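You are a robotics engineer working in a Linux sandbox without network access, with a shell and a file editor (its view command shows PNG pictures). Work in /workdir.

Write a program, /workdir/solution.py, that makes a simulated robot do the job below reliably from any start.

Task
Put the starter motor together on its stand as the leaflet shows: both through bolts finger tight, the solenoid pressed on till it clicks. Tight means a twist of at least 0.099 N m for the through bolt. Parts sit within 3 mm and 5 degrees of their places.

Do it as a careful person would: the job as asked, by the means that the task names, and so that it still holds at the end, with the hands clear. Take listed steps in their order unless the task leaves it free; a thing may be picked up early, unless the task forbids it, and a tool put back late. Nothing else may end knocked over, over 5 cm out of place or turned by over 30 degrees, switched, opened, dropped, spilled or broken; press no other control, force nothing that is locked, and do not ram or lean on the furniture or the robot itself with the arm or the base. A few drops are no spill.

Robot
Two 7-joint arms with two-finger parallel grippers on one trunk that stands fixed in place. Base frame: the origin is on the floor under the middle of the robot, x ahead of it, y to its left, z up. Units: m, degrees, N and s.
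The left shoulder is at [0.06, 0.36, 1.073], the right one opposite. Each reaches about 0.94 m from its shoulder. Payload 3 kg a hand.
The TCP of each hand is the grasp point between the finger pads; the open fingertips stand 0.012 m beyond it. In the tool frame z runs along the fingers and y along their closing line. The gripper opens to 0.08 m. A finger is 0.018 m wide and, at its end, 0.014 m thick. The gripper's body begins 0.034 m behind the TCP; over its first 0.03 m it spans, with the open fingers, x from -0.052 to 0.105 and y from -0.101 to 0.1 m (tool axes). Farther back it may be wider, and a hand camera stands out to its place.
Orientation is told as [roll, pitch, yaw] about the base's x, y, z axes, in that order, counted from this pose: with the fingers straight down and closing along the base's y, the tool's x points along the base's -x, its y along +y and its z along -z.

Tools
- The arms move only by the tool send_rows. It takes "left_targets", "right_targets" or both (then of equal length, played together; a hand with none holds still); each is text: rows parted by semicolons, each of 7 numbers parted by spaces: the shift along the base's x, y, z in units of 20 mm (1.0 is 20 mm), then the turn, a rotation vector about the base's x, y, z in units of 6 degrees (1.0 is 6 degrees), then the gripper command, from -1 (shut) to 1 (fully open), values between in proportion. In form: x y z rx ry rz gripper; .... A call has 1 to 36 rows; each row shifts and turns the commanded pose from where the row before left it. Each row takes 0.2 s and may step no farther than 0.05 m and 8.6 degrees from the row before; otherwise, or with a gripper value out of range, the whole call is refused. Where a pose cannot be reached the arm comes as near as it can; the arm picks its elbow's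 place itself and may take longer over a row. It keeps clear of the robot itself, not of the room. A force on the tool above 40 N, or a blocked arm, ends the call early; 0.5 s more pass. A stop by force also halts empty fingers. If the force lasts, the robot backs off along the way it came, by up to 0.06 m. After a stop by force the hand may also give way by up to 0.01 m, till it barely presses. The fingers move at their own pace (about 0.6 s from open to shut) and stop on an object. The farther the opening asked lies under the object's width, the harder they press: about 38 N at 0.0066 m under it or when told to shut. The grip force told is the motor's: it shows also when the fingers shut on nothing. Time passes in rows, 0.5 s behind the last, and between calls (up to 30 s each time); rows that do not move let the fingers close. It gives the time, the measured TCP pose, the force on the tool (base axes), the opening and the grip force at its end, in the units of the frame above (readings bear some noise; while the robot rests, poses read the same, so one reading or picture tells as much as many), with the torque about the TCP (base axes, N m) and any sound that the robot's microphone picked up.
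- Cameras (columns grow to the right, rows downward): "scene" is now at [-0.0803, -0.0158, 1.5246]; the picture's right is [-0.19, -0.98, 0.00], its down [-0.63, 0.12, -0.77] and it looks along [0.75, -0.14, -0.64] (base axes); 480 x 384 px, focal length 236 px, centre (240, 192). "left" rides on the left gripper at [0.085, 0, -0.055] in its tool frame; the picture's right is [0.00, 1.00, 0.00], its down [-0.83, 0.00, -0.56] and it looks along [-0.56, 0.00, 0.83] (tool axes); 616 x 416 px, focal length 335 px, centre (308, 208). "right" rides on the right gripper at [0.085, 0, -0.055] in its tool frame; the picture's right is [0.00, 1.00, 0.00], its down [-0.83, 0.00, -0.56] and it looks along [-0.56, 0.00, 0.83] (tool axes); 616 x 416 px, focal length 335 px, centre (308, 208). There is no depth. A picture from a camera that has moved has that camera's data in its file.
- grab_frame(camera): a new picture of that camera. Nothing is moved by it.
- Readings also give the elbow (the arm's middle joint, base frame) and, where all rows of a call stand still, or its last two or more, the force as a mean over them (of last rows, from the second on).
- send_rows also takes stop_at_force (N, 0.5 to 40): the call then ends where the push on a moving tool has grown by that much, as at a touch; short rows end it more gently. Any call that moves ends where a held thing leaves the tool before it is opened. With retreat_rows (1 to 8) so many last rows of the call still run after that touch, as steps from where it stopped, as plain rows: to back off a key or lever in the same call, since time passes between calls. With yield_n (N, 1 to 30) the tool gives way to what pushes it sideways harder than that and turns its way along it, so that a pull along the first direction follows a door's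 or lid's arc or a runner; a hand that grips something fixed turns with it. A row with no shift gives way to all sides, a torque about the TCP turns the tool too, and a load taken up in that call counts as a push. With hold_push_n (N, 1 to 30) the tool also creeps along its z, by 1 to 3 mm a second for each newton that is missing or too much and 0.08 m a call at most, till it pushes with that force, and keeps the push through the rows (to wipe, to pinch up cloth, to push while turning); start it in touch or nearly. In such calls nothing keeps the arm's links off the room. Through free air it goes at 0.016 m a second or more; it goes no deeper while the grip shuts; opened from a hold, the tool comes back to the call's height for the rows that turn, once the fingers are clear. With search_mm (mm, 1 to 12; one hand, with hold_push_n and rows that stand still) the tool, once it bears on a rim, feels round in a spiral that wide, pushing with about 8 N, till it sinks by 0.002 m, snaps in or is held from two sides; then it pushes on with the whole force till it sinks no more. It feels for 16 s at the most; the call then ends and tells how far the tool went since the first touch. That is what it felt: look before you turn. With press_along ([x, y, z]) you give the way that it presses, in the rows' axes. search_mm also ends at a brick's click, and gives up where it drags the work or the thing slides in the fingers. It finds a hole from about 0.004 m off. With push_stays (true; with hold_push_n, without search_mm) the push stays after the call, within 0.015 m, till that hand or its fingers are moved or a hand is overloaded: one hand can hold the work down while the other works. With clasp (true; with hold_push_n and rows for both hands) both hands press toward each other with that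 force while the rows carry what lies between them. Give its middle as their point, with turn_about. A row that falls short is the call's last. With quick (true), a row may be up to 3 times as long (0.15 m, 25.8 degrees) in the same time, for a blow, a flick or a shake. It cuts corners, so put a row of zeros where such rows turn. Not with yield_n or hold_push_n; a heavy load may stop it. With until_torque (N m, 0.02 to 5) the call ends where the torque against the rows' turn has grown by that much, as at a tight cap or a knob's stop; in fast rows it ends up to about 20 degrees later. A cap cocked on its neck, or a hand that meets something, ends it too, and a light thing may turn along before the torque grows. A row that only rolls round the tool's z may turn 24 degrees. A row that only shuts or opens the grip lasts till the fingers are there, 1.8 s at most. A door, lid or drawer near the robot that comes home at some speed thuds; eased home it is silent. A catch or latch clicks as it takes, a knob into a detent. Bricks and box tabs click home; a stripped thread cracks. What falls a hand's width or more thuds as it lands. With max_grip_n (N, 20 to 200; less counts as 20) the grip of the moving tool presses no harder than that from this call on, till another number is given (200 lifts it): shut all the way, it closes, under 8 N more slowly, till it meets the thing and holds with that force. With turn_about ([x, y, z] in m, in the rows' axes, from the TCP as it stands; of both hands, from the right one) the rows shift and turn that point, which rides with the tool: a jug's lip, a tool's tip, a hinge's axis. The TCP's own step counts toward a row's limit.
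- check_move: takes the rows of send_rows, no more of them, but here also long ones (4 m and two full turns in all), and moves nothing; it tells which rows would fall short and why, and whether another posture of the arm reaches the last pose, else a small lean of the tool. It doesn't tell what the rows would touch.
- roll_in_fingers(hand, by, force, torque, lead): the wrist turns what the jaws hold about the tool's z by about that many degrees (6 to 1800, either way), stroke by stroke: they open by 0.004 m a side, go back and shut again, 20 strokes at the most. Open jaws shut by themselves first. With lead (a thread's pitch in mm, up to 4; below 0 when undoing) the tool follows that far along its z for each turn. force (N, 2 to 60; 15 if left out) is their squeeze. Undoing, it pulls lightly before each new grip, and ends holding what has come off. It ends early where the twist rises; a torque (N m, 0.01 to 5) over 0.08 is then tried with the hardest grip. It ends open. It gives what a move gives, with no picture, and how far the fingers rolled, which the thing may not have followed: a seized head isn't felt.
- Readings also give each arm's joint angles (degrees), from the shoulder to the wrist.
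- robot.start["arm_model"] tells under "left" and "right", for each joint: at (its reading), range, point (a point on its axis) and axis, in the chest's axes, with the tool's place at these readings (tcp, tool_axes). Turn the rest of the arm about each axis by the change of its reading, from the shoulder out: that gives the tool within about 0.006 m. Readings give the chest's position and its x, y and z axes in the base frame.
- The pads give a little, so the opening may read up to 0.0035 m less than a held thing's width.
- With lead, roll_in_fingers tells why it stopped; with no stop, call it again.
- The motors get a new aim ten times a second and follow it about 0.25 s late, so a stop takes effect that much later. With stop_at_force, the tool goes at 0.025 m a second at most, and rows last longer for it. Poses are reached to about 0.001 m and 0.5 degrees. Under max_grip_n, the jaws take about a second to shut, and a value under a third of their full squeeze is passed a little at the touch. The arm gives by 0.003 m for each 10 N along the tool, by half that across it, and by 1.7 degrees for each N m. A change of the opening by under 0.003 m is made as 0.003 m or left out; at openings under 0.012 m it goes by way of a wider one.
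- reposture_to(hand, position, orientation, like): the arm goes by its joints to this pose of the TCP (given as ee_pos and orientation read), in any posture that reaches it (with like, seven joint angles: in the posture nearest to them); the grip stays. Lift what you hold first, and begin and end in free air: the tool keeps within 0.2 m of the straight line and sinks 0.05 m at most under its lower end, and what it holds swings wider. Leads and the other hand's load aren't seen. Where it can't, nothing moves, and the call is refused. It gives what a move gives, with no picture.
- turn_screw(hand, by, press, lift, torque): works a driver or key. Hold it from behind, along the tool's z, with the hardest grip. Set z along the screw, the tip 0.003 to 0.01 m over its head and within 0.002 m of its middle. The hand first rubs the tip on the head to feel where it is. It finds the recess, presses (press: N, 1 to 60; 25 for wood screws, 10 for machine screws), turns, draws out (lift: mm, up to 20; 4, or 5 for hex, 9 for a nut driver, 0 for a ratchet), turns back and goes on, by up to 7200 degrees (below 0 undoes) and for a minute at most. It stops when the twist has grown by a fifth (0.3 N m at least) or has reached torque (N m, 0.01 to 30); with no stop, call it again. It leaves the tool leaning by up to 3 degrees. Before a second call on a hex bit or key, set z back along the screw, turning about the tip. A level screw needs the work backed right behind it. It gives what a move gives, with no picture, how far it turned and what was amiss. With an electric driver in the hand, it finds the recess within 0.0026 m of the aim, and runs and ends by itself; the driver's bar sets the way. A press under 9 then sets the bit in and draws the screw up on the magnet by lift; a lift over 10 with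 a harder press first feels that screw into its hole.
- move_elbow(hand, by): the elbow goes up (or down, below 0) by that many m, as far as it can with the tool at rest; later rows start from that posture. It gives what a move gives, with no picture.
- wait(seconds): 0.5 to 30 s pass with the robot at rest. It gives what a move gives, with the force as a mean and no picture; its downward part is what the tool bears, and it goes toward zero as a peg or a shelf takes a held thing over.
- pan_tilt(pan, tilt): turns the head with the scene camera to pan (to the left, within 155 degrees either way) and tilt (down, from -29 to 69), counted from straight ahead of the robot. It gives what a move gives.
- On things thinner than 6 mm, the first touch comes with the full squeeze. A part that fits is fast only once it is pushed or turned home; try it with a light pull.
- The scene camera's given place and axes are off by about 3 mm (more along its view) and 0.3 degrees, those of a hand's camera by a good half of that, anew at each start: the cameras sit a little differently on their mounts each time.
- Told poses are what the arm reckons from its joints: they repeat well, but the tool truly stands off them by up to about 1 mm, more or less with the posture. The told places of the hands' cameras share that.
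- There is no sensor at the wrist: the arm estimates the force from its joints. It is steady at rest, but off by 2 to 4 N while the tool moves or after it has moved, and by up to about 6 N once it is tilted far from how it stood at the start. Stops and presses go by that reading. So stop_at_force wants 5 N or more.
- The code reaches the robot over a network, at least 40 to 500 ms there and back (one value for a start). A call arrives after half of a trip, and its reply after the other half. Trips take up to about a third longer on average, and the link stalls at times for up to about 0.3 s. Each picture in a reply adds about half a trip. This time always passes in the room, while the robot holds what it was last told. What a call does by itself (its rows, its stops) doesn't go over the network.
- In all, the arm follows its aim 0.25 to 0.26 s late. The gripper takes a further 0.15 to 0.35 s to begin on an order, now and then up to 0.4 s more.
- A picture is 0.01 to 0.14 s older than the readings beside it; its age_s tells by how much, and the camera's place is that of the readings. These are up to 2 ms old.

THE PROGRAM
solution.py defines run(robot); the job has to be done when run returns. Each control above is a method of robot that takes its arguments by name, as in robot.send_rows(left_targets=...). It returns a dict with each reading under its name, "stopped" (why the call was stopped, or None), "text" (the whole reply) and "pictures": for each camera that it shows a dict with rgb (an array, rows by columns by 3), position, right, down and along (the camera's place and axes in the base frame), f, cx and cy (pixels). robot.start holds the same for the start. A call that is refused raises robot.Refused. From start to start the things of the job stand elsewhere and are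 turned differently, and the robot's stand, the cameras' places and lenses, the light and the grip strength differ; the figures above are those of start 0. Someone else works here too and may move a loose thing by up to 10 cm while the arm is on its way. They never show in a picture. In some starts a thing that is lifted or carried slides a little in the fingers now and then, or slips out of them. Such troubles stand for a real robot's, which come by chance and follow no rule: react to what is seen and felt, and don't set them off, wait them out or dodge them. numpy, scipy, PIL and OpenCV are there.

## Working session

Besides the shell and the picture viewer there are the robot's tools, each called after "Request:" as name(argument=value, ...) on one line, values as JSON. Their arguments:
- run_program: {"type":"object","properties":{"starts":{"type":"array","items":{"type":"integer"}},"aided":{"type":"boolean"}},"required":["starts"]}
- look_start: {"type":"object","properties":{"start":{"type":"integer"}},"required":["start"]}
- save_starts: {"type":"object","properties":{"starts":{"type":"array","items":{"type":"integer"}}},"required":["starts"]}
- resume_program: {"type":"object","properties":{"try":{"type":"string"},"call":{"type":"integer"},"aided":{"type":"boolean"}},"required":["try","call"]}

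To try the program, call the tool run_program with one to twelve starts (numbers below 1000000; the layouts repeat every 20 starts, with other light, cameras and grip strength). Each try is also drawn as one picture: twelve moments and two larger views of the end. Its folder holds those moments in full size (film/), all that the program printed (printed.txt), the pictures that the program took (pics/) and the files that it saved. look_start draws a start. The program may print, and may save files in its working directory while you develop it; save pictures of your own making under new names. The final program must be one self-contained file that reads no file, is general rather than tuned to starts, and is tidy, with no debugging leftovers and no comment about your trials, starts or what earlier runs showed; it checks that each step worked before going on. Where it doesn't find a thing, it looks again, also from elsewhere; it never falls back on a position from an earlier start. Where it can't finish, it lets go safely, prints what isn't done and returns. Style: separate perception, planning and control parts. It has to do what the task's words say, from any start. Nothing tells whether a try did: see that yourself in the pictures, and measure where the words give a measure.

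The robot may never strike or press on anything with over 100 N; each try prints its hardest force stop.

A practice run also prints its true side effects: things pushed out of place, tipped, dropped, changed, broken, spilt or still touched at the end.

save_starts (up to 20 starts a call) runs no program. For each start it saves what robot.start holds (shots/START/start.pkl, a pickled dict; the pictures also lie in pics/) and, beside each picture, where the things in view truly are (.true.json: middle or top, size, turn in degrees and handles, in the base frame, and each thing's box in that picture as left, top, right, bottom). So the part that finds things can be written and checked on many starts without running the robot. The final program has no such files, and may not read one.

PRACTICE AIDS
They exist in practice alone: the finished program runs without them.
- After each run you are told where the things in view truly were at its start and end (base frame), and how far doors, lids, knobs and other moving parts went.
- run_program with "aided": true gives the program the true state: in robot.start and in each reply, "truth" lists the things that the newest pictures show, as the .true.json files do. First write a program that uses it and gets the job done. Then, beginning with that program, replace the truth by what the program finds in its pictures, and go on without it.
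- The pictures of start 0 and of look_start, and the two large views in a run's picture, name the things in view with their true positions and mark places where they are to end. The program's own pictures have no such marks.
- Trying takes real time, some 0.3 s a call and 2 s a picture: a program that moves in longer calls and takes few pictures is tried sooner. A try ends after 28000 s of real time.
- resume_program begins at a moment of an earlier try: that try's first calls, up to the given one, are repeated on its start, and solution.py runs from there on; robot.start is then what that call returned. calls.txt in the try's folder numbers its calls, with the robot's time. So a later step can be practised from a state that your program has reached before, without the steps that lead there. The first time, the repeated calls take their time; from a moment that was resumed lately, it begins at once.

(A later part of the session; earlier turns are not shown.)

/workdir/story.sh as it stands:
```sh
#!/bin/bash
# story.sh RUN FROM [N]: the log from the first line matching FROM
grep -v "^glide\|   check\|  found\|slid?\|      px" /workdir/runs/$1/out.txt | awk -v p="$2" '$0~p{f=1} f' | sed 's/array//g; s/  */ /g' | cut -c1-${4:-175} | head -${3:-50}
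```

Request:
run_program(starts=[120,121,122,123,124,125,126,127,128,129], aided=true)

```text
start 120: the program ran to its end; ended at 957 s after 449 calls; force stops 0; side effects: none; picture: runs/027_start120/film.png
truly, at the start (base frame, m): pinion drive middle [0.632, 0.039, 0.763], turned -73.0 degrees; ring gear middle [0.625, 0.135, 0.752], turned -65.0 degrees; planet carrier middle [0.86, 0.06, 0.79], turned -90.0 degrees; planet gear middle [0.647, -0.058, 0.746], turned -114.0 degrees; planet gear middle [0.646, -0.137, 0.746], turned -81.0 degrees; planet gear middle [0.592, -0.172, 0.746], turned -63.0 degrees; gear cover middle [0.759, 0.185, 0.749], turned -62.0 degrees; armature middle [0.86, 0.14, 0.798], turned -90.0 degrees; field yoke middle [0.79, -0.313, 0.774], turned -78.0 degrees; brush holder middle [0.754, 0.044, 0.748], turned -117.0 degrees; end cover middle [0.727, -0.399, 0.755], turned -88.0 degrees; solenoid plunger middle [0.86, -0.305, 0.77], turned -90.0 degrees; through bolt middle [0.857, -0.36, 0.812], turned -90.0 degrees; through bolt middle [0.863, -0.415, 0.812], turned -90.0 degrees; solenoid middle [0.651, -0.316, 0.777], turned -65.0 degrees; starter nose housing middle [0.77, -0.142, 0.79], turned -90.0 degrees
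truly, at the end (base frame, m): ring gear middle [0.771, -0.12, 0.838], turned -87.0 degrees; gear cover middle [0.771, -0.12, 0.856], turned -85.0 degrees; armature middle [0.772, -0.121, 0.889], turned -113.0 degrees; field yoke middle [0.772, -0.12, 0.887], turned -33.0 degrees; brush holder middle [0.771, -0.12, 0.925], turned -91.0 degrees; end cover middle [0.877, -0.054, 0.755], turned -115.0 degrees; solenoid plunger middle [0.86, -0.305, 0.77], turned -90.0 degrees; through bolt middle [0.729, -0.12, 0.896], turned -92.0 degrees; through bolt middle [0.815, -0.119, 0.87], turned -76.0 degrees; solenoid middle [0.651, -0.316, 0.777], turned -65.0 degrees

start 121: the program ran to its end; ended at 793 s after 388 calls; force stops 0; side effects: st armature on the floor; picture: runs/027_start121/film.png
truly, at the start (base frame, m): pinion drive middle [0.601, 0.001, 0.763], turned -86.0 degrees; ring gear middle [0.617, 0.12, 0.752], turned -104.0 degrees; planet carrier middle [0.86, 0.06, 0.79], turned -90.0 degrees; planet gear middle [0.684, -0.183, 0.746], turned -69.0 degrees; planet gear middle [0.713, 0.002, 0.746], turned -109.0 degrees; planet gear middle [0.625, -0.087, 0.746], turned -107.0 degrees; gear cover middle [0.74, 0.161, 0.749], turned -97.0 degrees; armature middle [0.86, 0.14, 0.798], turned -90.0 degrees; field yoke middle [0.707, -0.296, 0.774], turned -115.0 degrees; brush holder middle [0.778, 0.04, 0.748], turned -95.0 degrees; end cover middle [0.715, -0.405, 0.755], turned -107.0 degrees; solenoid plunger middle [0.86, -0.305, 0.77], turned -90.0 degrees; through bolt middle [0.857, -0.36, 0.812], turned -90.0 degrees; through bolt middle [0.863, -0.415, 0.812], turned -90.0 degrees; solenoid middle [0.579, -0.297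, 0.777], turned -77.0 degrees; starter nose housing middle [0.77, -0.142, 0.79], turned -90.0 degrees
truly, at the end (base frame, m): ring gear middle [0.77, -0.12, 0.838], turned -127.0 degrees; gear cover middle [0.771, -0.119, 0.856], turned -134.0 degrees; armature middle [0.525, -0.328, 0.023], turned 64.0 degrees; field yoke middle [0.707, -0.296, 0.774], turned -115.0 degrees; brush holder middle [0.757, 0.03, 0.748], turned -95.0 degrees; end cover middle [0.715, -0.405, 0.755], turned -107.0 degrees; solenoid plunger middle [0.86, -0.305, 0.77], turned -90.0 degrees; through bolt middle [0.857, -0.36, 0.812], turned -90.0 degrees; through bolt middle [0.863, -0.415, 0.812], turned -90.0 degrees; solenoid middle [0.579, -0.297, 0.777], turned -77.0 degrees

start 122: the program ran to its end; ended at 1130 s after 599 calls; force stops 0; side effects: none; picture: runs/027_start122/film.png
truly, at the start (base frame, m): pinion drive middle [0.62, 0.037, 0.763], turned -72.0 degrees; ring gear middle [0.613, 0.123, 0.752], turned -111.0 degrees; planet carrier middle [0.86, 0.06, 0.79], turned -90.0 degrees; planet gear middle [0.677, -0.15, 0.746], turned -115.0 degrees; planet gear middle [0.583, -0.098, 0.746], turned -66.0 degrees; planet gear middle [0.634, -0.164, 0.746], turned -96.0 degrees; gear cover middle [0.741, 0.166, 0.749], turned -108.0 degrees; armature middle [0.86, 0.14, 0.798], turned -90.0 degrees; field yoke middle [0.763, -0.267, 0.774], turned -99.0 degrees; brush holder middle [0.752, 0.038, 0.748], turned -84.0 degrees; end cover middle [0.701, -0.43, 0.755], turned -93.0 degrees; solenoid plunger middle [0.86, -0.305, 0.77], turned -90.0 degrees; through bolt middle [0.857, -0.36, 0.812], turned -90.0 degrees; through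 bolt middle [0.863, -0.415, 0.812], turned -90.0 degrees; solenoid middle [0.62, -0.291, 0.777], turned -108.0 degrees; starter nose housing middle [0.77, -0.142, 0.79], turned -90.0 degrees
truly, at the end (base frame, m): ring gear middle [0.77, -0.12, 0.838], turned -135.0 degrees; gear cover middle [0.771, -0.12, 0.856], turned -138.0 degrees; field yoke middle [0.77, -0.12, 0.887], turned -128.0 degrees; brush holder middle [0.771, -0.12, 0.925], turned -90.0 degrees; end cover middle [0.77, -0.12, 0.939], turned -89.0 degrees; solenoid plunger middle [0.86, -0.305, 0.77], turned -90.0 degrees; through bolt middle [0.823, -0.295, 0.746], turned 145.0 degrees; through bolt middle [0.729, -0.12, 0.896], turned -88.0 degrees; solenoid middle [0.62, -0.291, 0.777], turned -108.0 degrees

start 123: the program ran to its end; ended at 1107 s after 467 calls; force stops 0; side effects: st armature on the floor; picture: runs/027_start123/film.png
truly, at the start (base frame, m): pinion drive middle [0.66, 0.031, 0.763], turned -83.0 degrees; ring gear middle [0.621, 0.163, 0.752], turned -79.0 degrees; planet carrier middle [0.86, 0.06, 0.79], turned -90.0 degrees; planet gear middle [0.658, -0.167, 0.746], turned -66.0 degrees; planet gear middle [0.714, -0.229, 0.746], turned -88.0 degrees; planet gear middle [0.576, -0.075, 0.746], turned -103.0 degrees; gear cover middle [0.727, 0.133, 0.749], turned -72.0 degrees; armature middle [0.86, 0.14, 0.798], turned -90.0 degrees; field yoke middle [0.733, -0.309, 0.774], turned -90.0 degrees; brush holder middle [0.76, 0.03, 0.748], turned -96.0 degrees; end cover middle [0.686, -0.412, 0.755], turned -67.0 degrees; solenoid plunger middle [0.86, -0.305, 0.77], turned -90.0 degrees; through bolt middle [0.857, -0.36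, 0.812], turned -90.0 degrees; through bolt middle [0.863, -0.415, 0.812], turned -90.0 degrees; solenoid middle [0.649, -0.31, 0.777], turned -76.0 degrees; starter nose housing middle [0.77, -0.142, 0.79], turned -90.0 degrees
truly, at the end (base frame, m): ring gear middle [0.771, -0.12, 0.838], turned -101.0 degrees; gear cover middle [0.77, -0.12, 0.856], turned -87.0 degrees; armature middle [0.495, -0.101, 0.023], turned 103.0 degrees; field yoke middle [0.775, -0.516, 0.774], turned -97.0 degrees; brush holder middle [0.733, 0.01, 0.748], turned -86.0 degrees; end cover middle [0.686, -0.412, 0.755], turned -67.0 degrees; solenoid plunger middle [0.86, -0.305, 0.77], turned -90.0 degrees; through bolt middle [0.857, -0.36, 0.812], turned -90.0 degrees; through bolt middle [0.863, -0.415, 0.812], turned -90.0 degrees; solenoid middle [0.649, -0.31, 0.777], turned -76.0 degrees

start 124: the program ran to its end; ended at 1218 s after 556 calls; force stops 0; side effects: none; picture: runs/027_start124/film.png
truly, at the start (base frame, m): pinion drive middle [0.599, 0.058, 0.763], turned -74.0 degrees; ring gear middle [0.649, 0.142, 0.752], turned -92.0 degrees; planet carrier middle [0.86, 0.06, 0.79], turned -90.0 degrees; planet gear middle [0.614, -0.044, 0.746], turned -122.0 degrees; planet gear middle [0.667, -0.122, 0.746], turned -93.0 degrees; planet gear middle [0.628, -0.116, 0.746], turned -105.0 degrees; gear cover middle [0.763, 0.129, 0.749], turned -90.0 degrees; armature middle [0.86, 0.14, 0.798], turned -90.0 degrees; field yoke middle [0.744, -0.286, 0.774], turned -103.0 degrees; brush holder middle [0.703, 0.026, 0.748], turned -106.0 degrees; end cover middle [0.695, -0.424, 0.755], turned -69.0 degrees; solenoid plunger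 middle [0.86, -0.305, 0.77], turned -90.0 degrees; through bolt middle [0.857, -0.36, 0.812], turned -90.0 degrees; through bolt middle [0.863, -0.415, 0.812], turned -90.0 degrees; solenoid middle [0.578, -0.276, 0.777], turned -98.0 degrees; starter nose housing middle [0.77, -0.142, 0.79], turned -90.0 degrees
truly, at the end (base frame, m): ring gear middle [0.771, -0.121, 0.838], turned -114.0 degrees; gear cover middle [0.771, -0.121, 0.856], turned -111.0 degrees; field yoke middle [0.771, -0.121, 0.887], turned -88.0 degrees; brush holder middle [0.771, -0.121, 0.925], turned -90.0 degrees; end cover middle [0.771, -0.121, 0.939], turned -90.0 degrees; solenoid plunger middle [0.86, -0.305, 0.77], turned -90.0 degrees; through bolt middle [0.953, -0.366, 0.745], turned -12.0 degrees; solenoid middle [0.578, -0.276, 0.777], turned -98.0 degrees

start 125: the program ran to its end; ended at 1737 s after 771 calls; force stops 0; side effects: st plunger on the floor; picture: runs/027_start125/film.png
truly, at the start (base frame, m): pinion drive middle [0.643, 0.029, 0.763], turned -75.0 degrees; ring gear middle [0.616, 0.116, 0.752], turned -105.0 degrees; planet carrier middle [0.86, 0.06, 0.79], turned -90.0 degrees; planet gear middle [0.596, -0.063, 0.746], turned -80.0 degrees; planet gear middle [0.637, -0.072, 0.746], turned -62.0 degrees; planet gear middle [0.64, -0.274, 0.746], turned -116.0 degrees; gear cover middle [0.761, 0.188, 0.749], turned -87.0 degrees; armature middle [0.86, 0.14, 0.798], turned -90.0 degrees; field yoke middle [0.718, -0.283, 0.774], turned -73.0 degrees; brush holder middle [0.781, 0.031, 0.748], turned -71.0 degrees; end cover middle [0.642, -0.418, 0.755], turned -86.0 degrees; solenoid plunger middle [0.86, -0.305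, 0.77], turned -90.0 degrees; through bolt middle [0.857, -0.36, 0.812], turned -90.0 degrees; through bolt middle [0.863, -0.415, 0.812], turned -90.0 degrees; solenoid middle [0.605, -0.332, 0.777], turned -59.0 degrees; starter nose housing middle [0.77, -0.142, 0.79], turned -90.0 degrees
truly, at the end (base frame, m): ring gear middle [0.771, -0.121, 0.838], turned -127.0 degrees; gear cover middle [0.771, -0.121, 0.856], turned -117.0 degrees; field yoke middle [0.771, -0.122, 0.887], turned -96.0 degrees; brush holder middle [0.772, -0.122, 0.925], turned -88.0 degrees; end cover middle [0.771, -0.121, 0.939], turned -90.0 degrees; through bolt middle [0.729, -0.12, 0.896], turned -87.0 degrees; solenoid middle [0.605, -0.332, 0.777], turned -59.0 degrees

start 126: the program ran to its end; ended at 1076 s after 508 calls; force stops 0; side effects: st armature on the floor; picture: runs/027_start126/film.png
truly, at the start (base frame, m): pinion drive middle [0.593, 0.008, 0.763], turned -70.0 degrees; ring gear middle [0.661, 0.188, 0.752], turned -57.0 degrees; planet carrier middle [0.86, 0.06, 0.79], turned -90.0 degrees; planet gear middle [0.573, -0.155, 0.746], turned -66.0 degrees; planet gear middle [0.6, -0.231, 0.746], turned -90.0 degrees; planet gear middle [0.589, -0.082, 0.746], turned -97.0 degrees; gear cover middle [0.778, 0.179, 0.749], turned -108.0 degrees; armature middle [0.86, 0.14, 0.798], turned -90.0 degrees; field yoke middle [0.717, -0.276, 0.774], turned -104.0 degrees; brush holder middle [0.742, 0.071, 0.748], turned -103.0 degrees; end cover middle [0.754, -0.386, 0.755], turned -67.0 degrees; solenoid plunger middle [0.86, -0.305, 0.77], turned -90.0 degrees; through bolt middle [0.857, -0.36, 0.812], turned -90.0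 degrees; through bolt middle [0.863, -0.415, 0.812], turned -90.0 degrees; solenoid middle [0.631, -0.347, 0.777], turned -115.0 degrees; starter nose housing middle [0.77, -0.142, 0.79], turned -90.0 degrees
truly, at the end (base frame, m): ring gear middle [0.77, -0.12, 0.838], turned -57.0 degrees; gear cover middle [0.77, -0.12, 0.856], turned -130.0 degrees; armature middle [0.676, 0.691, 0.023], turned 169.0 degrees; field yoke middle [0.717, -0.276, 0.774], turned -104.0 degrees; brush holder middle [0.604, 0.061, 0.748], turned -180.0 degrees; end cover middle [0.754, -0.386, 0.755], turned -67.0 degrees; solenoid plunger middle [0.86, -0.305, 0.77], turned -90.0 degrees; through bolt middle [0.857, -0.36, 0.812], turned -90.0 degrees; through bolt middle [0.863, -0.415, 0.812], turned -90.0 degrees; solenoid middle [0.631, -0.347, 0.777], turned -115.0 degrees

start 127: the program ran to its end; ended at 1680 s after 789 calls; force stops 1, the hardest at 40 N; side effects: none; picture: runs/027_start127/film.png
truly, at the start (base frame, m): pinion drive middle [0.658, -0.001, 0.763], turned -93.0 degrees; ring gear middle [0.608, 0.111, 0.752], turned -111.0 degrees; planet carrier middle [0.86, 0.06, 0.79], turned -90.0 degrees; planet gear middle [0.664, -0.083, 0.746], turned -53.0 degrees; planet gear middle [0.623, -0.093, 0.746], turned -104.0 degrees; planet gear middle [0.602, -0.129, 0.746], turned -116.0 degrees; gear cover middle [0.748, 0.172, 0.749], turned -105.0 degrees; armature middle [0.86, 0.14, 0.798], turned -90.0 degrees; field yoke middle [0.729, -0.278, 0.774], turned -68.0 degrees; brush holder middle [0.748, 0.008, 0.748], turned -123.0 degrees; end cover middle [0.735, -0.439, 0.755], turned -99.0 degrees; solenoid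 plunger middle [0.86, -0.305, 0.77], turned -90.0 degrees; through bolt middle [0.857, -0.36, 0.812], turned -90.0 degrees; through bolt middle [0.863, -0.415, 0.812], turned -90.0 degrees; solenoid middle [0.624, -0.296, 0.777], turned -118.0 degrees; starter nose housing middle [0.77, -0.142, 0.79], turned -90.0 degrees
truly, at the end (base frame, m): ring gear middle [0.771, -0.12, 0.838], turned -132.0 degrees; gear cover middle [0.771, -0.119, 0.856], turned -126.0 degrees; field yoke middle [0.771, -0.119, 0.887], turned -90.0 degrees; brush holder middle [0.771, -0.119, 0.925], turned -94.0 degrees; end cover middle [0.663, -0.122, 0.755], turned 155.0 degrees; solenoid plunger middle [0.768, -0.228, 0.75], turned -38.0 degrees; through bolt middle [0.73, -0.121, 0.896], turned -88.0 degrees; solenoid middle [0.618, -0.36, 0.777], turned -118.0 degrees

start 128: the program ran to its end; ended at 397 s after 194 calls; force stops 0; side effects: none; picture: runs/027_start128/film.png
truly, at the start (base frame, m): pinion drive middle [0.668, -0.032, 0.763], turned -99.0 degrees; ring gear middle [0.634, 0.15, 0.752], turned -62.0 degrees; planet carrier middle [0.86, 0.06, 0.79], turned -90.0 degrees; planet gear middle [0.576, -0.129, 0.746], turned -79.0 degrees; planet gear middle [0.609, -0.076, 0.746], turned -117.0 degrees; planet gear middle [0.617, -0.145, 0.746], turned -78.0 degrees; gear cover middle [0.726, 0.194, 0.749], turned -87.0 degrees; armature middle [0.86, 0.14, 0.798], turned -90.0 degrees; field yoke middle [0.703, -0.275, 0.774], turned -92.0 degrees; brush holder middle [0.772, 0.075, 0.748], turned -61.0 degrees; end cover middle [0.739, -0.446, 0.755], turned -85.0 degrees; solenoid plunger middle [0.86, -0.305, 0.77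], turned -90.0 degrees; through bolt middle [0.857, -0.36, 0.812], turned -90.0 degrees; through bolt middle [0.863, -0.415, 0.812], turned -90.0 degrees; solenoid middle [0.6, -0.255, 0.777], turned -84.0 degrees; starter nose housing middle [0.77, -0.142, 0.79], turned -90.0 degrees
truly, at the end (base frame, m): ring gear middle [0.771, -0.12, 0.838], turned -92.0 degrees; planet carrier middle [0.858, 0.002, 0.755], turned -176.0 degrees; planet gear middle [0.576, -0.129, 0.746], turned -79.0 degrees; planet gear middle [0.609, -0.076, 0.746], turned -117.0 degrees; planet gear middle [0.631, -0.36, 0.746], turned -48.0 degrees; gear cover middle [0.726, 0.194, 0.749], turned -87.0 degrees; armature middle [0.86, 0.14, 0.798], turned -90.0 degrees; field yoke middle [0.703, -0.275, 0.774], turned -92.0 degrees; brush holder middle [0.667, 0.072, 0.748], turned -61.0 degrees; end cover middle [0.739, -0.446, 0.755], turned -85.0 degrees; solenoid plunger middle [0.86, -0.305, 0.77], turned -90.0 degrees; through bolt middle [0.857, -0.36, 0.812], turned -90.0 degrees; through bolt middle [0.863, -0.415, 0.812], turned -90.0 degrees; solenoid middle [0.6, -0.255, 0.777], turned -84.0 degrees

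start 129: the program ran to its end; ended at 704 s after 318 calls; force stops 0; side effects: none; picture: runs/027_start129/film.png
truly, at the start (base frame, m): pinion drive middle [0.672, 0.03, 0.763], turned -101.0 degrees; ring gear middle [0.629, 0.125, 0.752], turned -83.0 degrees; planet carrier middle [0.86, 0.06, 0.79], turned -90.0 degrees; planet gear middle [0.684, -0.101, 0.746], turned -113.0 degrees; planet gear middle [0.589, -0.216, 0.746], turned -74.0 degrees; planet gear middle [0.611, -0.059, 0.746], turned -83.0 degrees; gear cover middle [0.72, 0.163, 0.749], turned -75.0 degrees; armature middle [0.86, 0.14, 0.798], turned -90.0 degrees; field yoke middle [0.757, -0.259, 0.774], turned -85.0 degrees; brush holder middle [0.772, 0.039, 0.748], turned -104.0 degrees; end cover middle [0.71, -0.434, 0.755], turned -85.0 degrees; solenoid plunger middle [0.86, -0.305, 0.77], turned -90.0 degrees; through bolt middle [0.857, -0.36, 0.812], turned -90.0 degrees; through bolt middle [0.863, -0.415, 0.812], turned -90.0 degrees; solenoid middle [0.623, -0.319, 0.777], turned -57.0 degrees; starter nose housing middle [0.77, -0.142, 0.79], turned -90.0 degrees
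truly, at the end (base frame, m): ring gear middle [0.771, -0.12, 0.838], turned -119.0 degrees; planet carrier middle [0.782, -0.008, 0.755], turned 118.0 degrees; planet gear middle [0.618, 0.108, 0.746], turned -83.0 degrees; planet gear middle [0.589, -0.216, 0.746], turned -74.0 degrees; gear cover middle [0.72, 0.163, 0.749], turned -75.0 degrees; armature middle [0.86, 0.14, 0.798], turned -90.0 degrees; field yoke middle [0.739, -0.313, 0.774], turned -131.0 degrees; brush holder middle [0.763, 0.299, 0.748], turned -105.0 degrees; end cover middle [0.71, -0.434, 0.755], turned -85.0 degrees; solenoid plunger middle [0.86, -0.305, 0.77], turned -90.0 degrees; through bolt middle [0.857, -0.36, 0.812], turned -90.0 degrees; through bolt middle [0.863, -0.415, 0.812], turned -90.0 degrees; solenoid middle [0.623, -0.319, 0.777], turned -57.0 degrees
```

```bash
cd /workdir; cp solution_025.py solution.py; for d in runs/027_*; do echo "== ${d:9}"; grep -E -A2 "FORCED|Stopped" $d/out.txt | grep -E "FORCED|Stopped" | cut -c1-120; grep -E "trying" $d/out.txt | cut -d';' -f1 | uniq -c | tr -s ' ' | tr '\n' '|' | cut -c1-500; echo; awk '/FORCED DROP/{f=1} f&&/TRUTH/{print; f=0}' $d/out.txt; done
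```

```text
== start120
FORCED DROP through bolt at [ 814.7 -275.6  813.4] share 0.31
FORCED MISS 2 False [-0.4 -3.3  3.8]
Stopped: no hand can get at the through bolt.
 1 through bolt: forced| 2 through bolt: it is not in its seat|

  TRUTH through bolt [0.765, -0.341, 0.745] [0.733, 0.758] yaw 106.0 tilt 88
== start121
FORCED DROP armature at [829.5  51.9 792.8] share 0.31
Stopped: a armature is nowhere to be found.
 1 armature: forced|

  TRUTH armature [0.567, -0.242, 0.023] [-0.008, 0.054] yaw -116.0 tilt 90
== start122
FORCED DROP armature at [856.7 129.2 792.8] share 0.06
FORCED DROP through bolt at [ 854.2 -399.   844.6] share 0.17
FORCED MISS 3 False [0.3 2.9 1.9]
Stopped: no hand can get at the through bolt.
 1 armature: it slipped out of the fingers| 1 armature: forced| 1 brush holder: the jaws did not close on it| 1 through bolt: forced| 1 through bolt: it slipped out of the fingers| 2 through bolt: it is not in its seat| 1 through bolt: it slipped out of the fingers|

  TRUTH armature [0.86, 0.139, 0.798] [0.745, 0.851] yaw -97.0 tilt 0
  TRUTH through bolt [0.857, -0.36, 0.812] [0.745, 0.88] yaw -90.0 tilt 3
== start123
FORCED DROP armature at [831.4  50.4 792. ] share 0.32
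Stopped: a armature is nowhere to be found.
 1 planet gear: it is hard to get at and has been looked at again| 1 planet gear: the fingers met something on their way in| 1 armature: forced|

  TRUTH armature [0.489, -0.075, 0.023] [-0.005, 0.052] yaw 103.0 tilt 90
== start124
FORCED DROP through bolt at [ 857.7 -407.4  891.2] share 0.27
Stopped: a through bolt is nowhere to be found.
 1 end cover: it slipped out of the fingers| 1 through bolt: forced|

  TRUTH through bolt [0.857, -0.36, 0.812] [0.745, 0.88] yaw -90.0 tilt 3
== start125
FORCED DROP armature at [838.1  74.4 791.5] share 0.24
FORCED MISS 3 False [-0.7  3.2  1.8]
FORCED DROP solenoid plunger at [ 807.8 -232.5  850.1] share 0.38
Stopped: no hand can get at the solenoid plunger.
 1 gear cover: it slipped out of the fingers| 1 armature: forced| 1 solenoid plunger: forced| 1 solenoid plunger: it slipped out of the fingers| 1 solenoid plunger: something has been moved| 1 solenoid plunger: it slipped out of the fingers|

  TRUTH armature [0.711, 0.015, 0.763] [0.737, 0.789] yaw -133.0 tilt 90
  TRUTH solenoid plunger [0.67, -0.37, 0.75] [0.737, 0.763] yaw -132.0 tilt 90
== start126
FORCED DROP armature at [847.1 101.3 792.9] share 0.16
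Stopped: a armature is nowhere to be found.
 1 planet gear: it slipped out of the fingers| 1 armature: forced|

  TRUTH armature [0.676, 0.691, 0.023] [-0.009, 0.055] yaw 169.0 tilt 90
== start127
FORCED DROP armature at [821.6  29.7 792.3] share 0.38
FORCED MISS 1 False [0.7 2.3 2.7]
FORCED DROP solenoid plunger at [ 833.5 -266.9  780.9] share 0.16
Stopped: no hand can get at the solenoid plunger.
 1 armature: forced| 2 armature: it sits askew in the fingers| 1 through bolt: it is not in its seat| 1 solenoid plunger: forced|

  TRUTH armature [0.789, 0.289, 0.763] [0.736, 0.79] yaw -104.0 tilt 90
  TRUTH solenoid plunger [0.768, -0.228, 0.75] [0.736, 0.764] yaw -38.0 tilt 90
== start128
FORCED DROP planet carrier at [836.2  10.8 792.6] share 0.27
Stopped: no hand can get at the planet carrier.
 1 ring gear: something has been moved| 1 planet carrier: forced|

  TRUTH planet carrier [0.858, 0.002, 0.755] [0.721, 0.789] yaw -176.0 tilt 78
== start129
FORCED DROP planet carrier at [825.6 -10.  800.8] share 0.37
Stopped: no hand can get at the planet carrier.
 1 ring gear: it slipped out of the fingers| 1 planet carrier: forced| 1 planet carrier: it slipped out of the fingers| 1 planet carrier: something has been moved|

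  TRUTH planet carrier [0.782, 0.002, 0.755] [0.721, 0.789] yaw -136.0 tilt 78
```

```bash
cd /workdir; ./story.sh 027_start125 "FORCED DROP solenoid" 60 160 | grep -v "UNTWIST\|SNAP"; echo ------; ./story.sh 027_start127 "FORCED DROP armature" 44 160 | grep -v "UNTWIST\|SNAP\|SETBACK"
```

```text
FORCED DROP solenoid plunger at [ 807.8 -232.5 850.1] share 0.38
solenoid plunger: forced; trying again.
SETBACK at call 459 [('left', ([ 499.9, 449.7, 1050. ]), 0.08), ('right', ([ 808.1, -232.5, 936.2]), 0.0)]
 TRUTH solenoid plunger [0.67, -0.37, 0.75] [0.737, 0.763] yaw -132.0 tilt 90
===== solenoid plunger 974.5
 likely solenoid plunger [([850. , 29.3, 757.1]), ([ 658.8, -361. , 751.5]), ([ 847.7, -283.8, 754.5]), ([ 844.6, -433.4, 750.4]), ([836.3, 42.1, 766.7]), ([ 76
 fit 140 close 0.16 tilt 70 solenoid plunger moved [0. 0. 0.] [0. 0. 0.] sup 0.42/105 at [847. 68.5 742.7] yaw -28.0
 fit 143 close 0.45 tilt 90 solenoid plunger moved [0. 0. 0.] [0. 0. 0.] sup 0.65/349 at [ 688.2 -387.1 749.6] yaw 114.1
plan solenoid plunger tilt 90 right pick [ 672.8 -372.9 757.6] [-0.25 0.23 -0.94] swing -41 w 20.0 place [632.4 14.1 759. ] [-0.17 -0.3 -0.94] swing 27 cost 104
 fit 147 hover solenoid plunger moved [-0. 0. -0.1] [ 0. 0. -0.2] sup 0.70/170 at [ 688.2 -387.1 749.5] yaw 113.9
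grip [ 0. 0.2 -0.3] 20.0 0.0192 29.3 [-0.5 -3.5 0.5]
 TEXT ['stopped in row 36 (right hand): the held thing left the tool; the commanded pose is now the measured one']
solenoid plunger: it slipped out of the fingers; trying again.
SETBACK at call 508 [('left', ([ 500.9, 450. , 1049.8]), 0.08), ('right', ([631.2, 12. , 804.5]), 0.0)]
 TRUTH solenoid plunger [0.686, 0.09, 0.75] [0.738, 0.762] yaw 148.0 tilt 90
===== solenoid plunger 1095.2
 likely solenoid plunger [([686.4, 89.7, 749.4]), ([ 847.6, -276.8, 754.5]), ([849.1, 28.8, 758.2]), ([ 850. , -446.4, 754.3]), ([848.4, 48.7, 746.2]), ([ 841.9
 fit 154 close 0.47 tilt 90 solenoid plunger moved [0. 0. 0.] [0. 0. 0.] sup 0.65/350 at [699.1 110.5 750.1] yaw -58.6
plan solenoid plunger tilt 90 left pick [699.6 111.1 757.6] [-0.18 -0.29 -0.94] swing 79 w 7.0 place [6.300e+02 1.000e-01 9.407e+02] [ 0.45 -0.89 -0. ] swing 98
plan solenoid plunger tilt 90 right pick [611.5 -35.6 967.6] [ 0.45 0.89 -0. ] swing 47 w 20.0 place [ 770. -179.4 857.9] [ 0.08 0.61 -0.79] swing 68 cost 73 re
 fit 158 hover solenoid plunger moved [-0.2 0.1 -0.1] [-0. 0. 0.3] sup 0.38/178 at [698.8 110.7 749.9] yaw -58.3
solenoid plunger: something has been moved; trying again.
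SETBACK at call 543 [('left', ([700.1, 110.9, 808.1]), 0.08), ('right', ([ 500.1, -449.7, 1050. ]), 0.08)]
 TRUTH solenoid plunger [0.686, 0.09, 0.75] [0.738, 0.762] yaw 148.0 tilt 90
===== solenoid plunger 1172.7
 likely solenoid plunger [([686.3, 89.6, 749.1]), ([849.3, 29.5, 757.8]), ([ 847.8, -276.5, 754.3]), ([ 749.3, -140.1, 790.1]), ([676.6, 79.5, 767.7]), ([ 782.3
 fit 165 close 0.45 tilt 90 solenoid plunger moved [0. 0. 0.] [0. 0. 0.] sup 0.62/354 at [699.4 110.4 749.7] yaw -102.1
plan solenoid plunger tilt 90 left pick [699.2 110.1 755.3] [-0. 0. -1.] swing 79 w 7.0 place [6.300e+02 1.000e-01 9.407e+02] [ 0.46 -0.88 -0.09] swing 87 cost 
plan solenoid plunger tilt 90 right pick [596.8 -25.7 961.6] [ 0.46 0.88 -0.09] swing 81 w 20.0 place [ 770. -179.4 857.9] [ 0.08 0.61 -0.79] swing 68 cost 73 r
 fit 169 hover solenoid plunger moved [-0.4 0.2 -0.1] [-0. 0. 0.6] sup 0.55/192 at [698.8 110.8 749.6] yaw -101.5
grip [-0.5 -0.2 -0.7] 7.0 0.0071 28.5 [-3.4 0. 1.2]
 fit 170 meeting solenoid plunger moved [-0.1 0.3 -1.3] [-0.3 0.1 -0.4] sup 0.56/361 at [633. -3.7 938.8] yaw -45.0
 fit 171 meeting solenoid plunger moved [-0.1 0.3 -1.3] [-0.3 0.1 -0.4] sup 0.56/361 at [633. -3.7 938.8] yaw -45.0
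grip [-1.1 -0.4 0.1] 20.0 0.0192 29.0 [-0.4 -3.2 3.7]
 TEXT ['heard: thud', 'stopped in row 10 (right hand): the held thing left the tool; the commanded pose is now the measured one']
solenoid plunger: it slipped out of the fingers; trying again.
SETBACK at call 593 [('left', ([ 500.8, 449.6, 1049.2]), 0.0797), ('right', ([ 677.6, -98. , 1014.4]), 0.0)]
 TRUTH solenoid plunger [0.596, -0.018, 0.75] [0.739, 0.761] yaw 146.0 tilt 90
 TEXT ['heard: thud, thud, thud, thud']
 TEXT ['heard: thud, thud, thud, thud']
===== solenoid plunger 1306.5
 likely solenoid plunger [([849.9, 29.4, 756.8]), ([ 751.7, -142.5, 791.3]), ([ 848.5, -276.1, 753.4]), ([ 848. , -436.8, 759.9]), ([872.4, 36.8, 750.5]), ([ 78
 fit 178 close 0.15 tilt 77 solenoid plunger moved [0. 0. 0.] [0. 0. 0.] sup 0.43/82 at [850.3 69.5 748.3] yaw 100.0
 fit 181 close 0.28 tilt 134 solenoid plunger moved [0. 0. 0.] [0. 0. 0.] sup 0.47/93 at [ 754.9 -158.2 814.6] yaw 92.6
 fit 184 close 0.16 tilt 127 solenoid plunger moved [0. 0. 0.] [0. 0. 0.] sup 0.33/149 at [ 843.5 -301.7 764.2] yaw 43.3
 fit 187 close 0.19 tilt 146 solenoid plunger moved [0. 0. 0.] [0. 0. 0.] sup 0.29/248 at [ 850.1 -428. 782.4] yaw -124.1
 likely solenoid plunger [([ 848.5, -448.3, 764.7]), ([ 778.3, -137.8, 758.7]), ([846.7, 169.8, 768.1]), ([ 740.3, -141.3, 804.7]), ([ 862.2, -292.9, 750.4]), (
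 fit 197 close 0.19 tilt 147 solenoid plunger moved [0. 0. 0.] [0. 0. 0.] sup 0.30/257 at [ 850.2 -429.1 782.9] yaw -122.9
 fit 200 close 0.17 tilt 120 solenoid plunger moved [0. 0. 0.] [0. 0. 0.] sup 0.43/52 at [ 771.1 -156.4 769.7] yaw 117.1
 fit 203 close 0.16 tilt 144 solenoid plunger moved [0. 0. 0.] [0. 0. 0.] sup 0.39/138 at [842.3 151.8 777.2] yaw 168.4
 fit 206 close 0.28 tilt 135 solenoid plunger moved [0. 0. 0.] [0. 0. 0.] sup 0.43/98 at [ 756.5 -159.5 816.3] yaw -123.4
 fit 209 seated colour 0.84 solenoid plunger moved [ 0.3 -0.1 -2.4] [-0. 0.1 -0. ] sup 0.24/215 at [ 770.3 -179.5 808.5] yaw -0.4
 near seat [(([ -3.7, -17. , -3.3]), 21, 0.2, np.float64(0.2)), (([-13.8, -3. , 1. ]), 30, 0.23, np.float64(0.22)), (([-15.6, -15.4, 5.7]), 26, 0.24, np.float64
------
FORCED DROP armature at [821.6 29.7 792.3] share 0.38
armature: forced; trying again.
 TRUTH armature [0.789, 0.289, 0.763] [0.736, 0.79] yaw -104.0 tilt 90
===== armature 399.7
 fit 58 GONE brush holder moved [-5.5 -4.6 -0. ] [ 0. -0. -1.2] sup 0.33/253 at [742.5 2.6 739.6] yaw -34.3
 likely brush holder [([733. , 5.8, 747.8]), ([836.7, 61.6, 759.7]), ([ 866.4, -334.3, 764.2]), ([ 861.1, -417.9, 749.8]), ([860.7, 139.3, 756.8]), ([861. , 56.
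 fit 63 close 0.52 tilt 1 brush holder moved [0. 0. 0.] [0. 0. 0.] sup 0.80/1191 at [733.3 6.1 739.8] yaw 173.3
 likely armature [([789.5, 289.5, 762.1]), ([778.9, 278.9, 779.2]), ([828.7, -63. , 904.4]), ([812.8, -66.8, 920.7]), ([845.1, -71.7, 889. ]), ([ 852.6, -306.1,
 fit 66 close 0.48 tilt 90 armature moved [0. 0. 0.] [0. 0. 0.] sup 0.58/886 at [840.3 276.7 762.8] yaw 162.2
plan armature tilt 90 left pick [834.9 278. 766.3] [-0. -0. -1.] swing -8 w 11.0 place [ 6.300e+02 -1.000e-01 9.398e+02] [ 0.71 -0.71 0. ] swing 77 cost 65 ONWA
plan armature tilt 90 right pick [571.7 -63.4 939.8] [0.71 0.71 0. ] swing -34 w 25.4 place [ 769. -119.5 929.6] [ 0. 0. -1.] swing -4 cost 0 real 610
 fit 70 hover armature moved [0.1 0.2 0. ] [ 0. 0. -0.2] sup 0.53/361 at [840.3 276.8 762.8] yaw 162.1
grip [ 0.1 0.7 -0.9] 11.0 0.0115 40.0 [1.6 0.2 2. ]
 fit 71 meeting armature moved [-0.9 -3.7 -2.6] [ 0.4 -0.4 0.8] sup 0.26/719 at [634.3 -1.2 938.5] yaw -47.9
 fit 72 meeting armature moved [-0.9 -3.7 -2.6] [ 0.4 -0.4 0.8] sup 0.26/719 at [634.3 -1.2 938.5] yaw -47.9
armature: it sits askew in the fingers; trying again.
 TRUTH armature [0.634, -0.043, 0.937] [0.907, 0.966] yaw 11.0 tilt 93
put down [ 0. 0.4 -0. ] [-0.1 1.3 2.5]
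===== armature 536.8
 likely armature [([788.8, 288. , 765.8]), ([844.4, -49.7, 887.9]), ([849.3, -71.2, 885.5]), ([772. , 277.7, 778.7]), ([ 854.5, -309.9, 758.1]), ([832.9, -73.6,
 fit 79 close 0.46 tilt 90 armature moved [0. 0. 0.] [0. 0. 0.] sup 0.57/876 at [841.1 277.6 762.2] yaw 147.2
plan armature tilt 90 left pick [835.8 278.9 765.7] [-0. -0. -1.] swing -8 w 11.0 place [ 6.300e+02 -1.000e-01 9.398e+02] [ 0.71 -0.71 -0. ] swing 77 cost 67 ON
plan armature tilt 90 right pick [571.7 -63.4 939.8] [ 0.71 0.71 -0. ] swing -34 w 25.4 place [ 769. -119.5 929.6] [ 0. 0. -1.] swing -4 cost 0 real 748
 fit 83 hover armature moved [ 0.5 0.2 -0.2] [0. 0. 0.2] sup 0.47/364 at [841.6 278. 762. ] yaw 147.4
grip [ 0.9 -0.2 -0. ] 11.0 0.0115 40.0 [-1.6 1.2 4.7]
 fit 84 meeting armature moved [-1.1 -4.3 -1.5] [ 0.2 -0.2 0.5] sup 0.25/717 at [634.2 -3.3 938.5] yaw -63.5
 fit 85 meeting armature moved [-1.1 -4.3 -1.5] [ 0.2 -0.2 0.5] sup 0.25/717 at [634.2 -3.3 938.5] yaw -63.5
armature: it sits askew in the fingers; trying again.
 TRUTH armature [0.642, -0.045, 0.936] [0.905, 0.966] yaw 25.0 tilt 95
put down [-0.4 -0.4 13.1] [-1.5 1.8 0.6]
===== armature 651.8
 likely armature [([799.8, 294.4, 763.2]), ([841.6, -72.5, 892.3]), ([803.7, -67.5, 929.3]), ([818.3, -73.8, 915.6]), ([ 851.5, -307.3, 763.4]), ([853.1, 136.1,
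 fit 92 close 0.50 tilt 91 armature moved [0. 0. 0.] [0. 0. 0.] sup 0.62/888 at [851.2 282.8 763.1] yaw 176.4
plan armature tilt 91 left pick [815.2 291.7 766.2] [-0. -0. -1.] swing -9 w 45.8 place [ 6.300e+02 -1.000e-01 9.398e+02] [ 0.58 -0.81 0.02] swing 57 cost 73 ON
plan armature tilt 91 right pick [587.2 -36.2 929.3] [0.58 0.81 0.02] swing -39 w 25.4 place [ 769. -119.5 931.9] [-0. -0.34 -0.94] swing 71 cost 28 real 869
 fit 96 hover armature moved [-0.1 -0.2 0.4] [0. 0. 0.1] sup 0.54/467 at [851.1 282.7 763.5] yaw 176.5
grip [-0.3 0.1 -0.4] 45.8 0.045 39.4 [-2. -0.6 3. ]
 fit 97 meeting armature moved [ 1.3 2.2 -0.3] [ 0.4 0.2 -2.1] sup 0.48/698 at [663.6 19.9 946.6] yaw -44.1
 fit 98 meeting armature moved [ 1.3 2.2 -0.3] [ 0.4 0.2 -2.1] sup 0.48/698 at [663.6 19.9 946.6] yaw -44.1
```

```bash
cd /workdir && ls && cat build.sh && wc -l src/*
```

```text
body.py
both.sh
brief.sh
build.sh
cases.py
data.py
dev.py
dropdata.py
ed.py
endcheck.py
fingcal.py
fitparts.py
handview.py
lib0.py
mont.py
out.txt
pics
prof.py
resume.py
rimfit.py
runs
s13.py
shots
show.py
solution.py
solution_025.py
src
src_025
src_ctx3
src_ctx4
start0
story.sh
summ.sh
t1.py
t10.py
t11.py
t12.py
t13.py
t14.py
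t15.py
t16.py
t17.py
t2.py
t2b.py
t3.py
t4.py
t5.py
t6.py
t7.py
t8.py
t9.py
v
#!/bin/bash
cd /workdir
if [ "$1" = final ]; then cat src/[a-y]_*.py | grep -v '#DEV' | sed 's/#FINAL //' > solution.py; else cat src/[a-z]_*.py > solution.py; fi
python3 -c "import ast;ast.parse(open('solution.py').read())"
   111 src/a_geometry.py
   143 src/b_shapes.py
   146 src/b_tparts.py
   582 src/c_perception.py
   174 src/c_world.py
   492 src/d_planning.py
   171 src/e_control.py
   511 src/f_job.py
   106 src/z_dev.py
  2436 total
```

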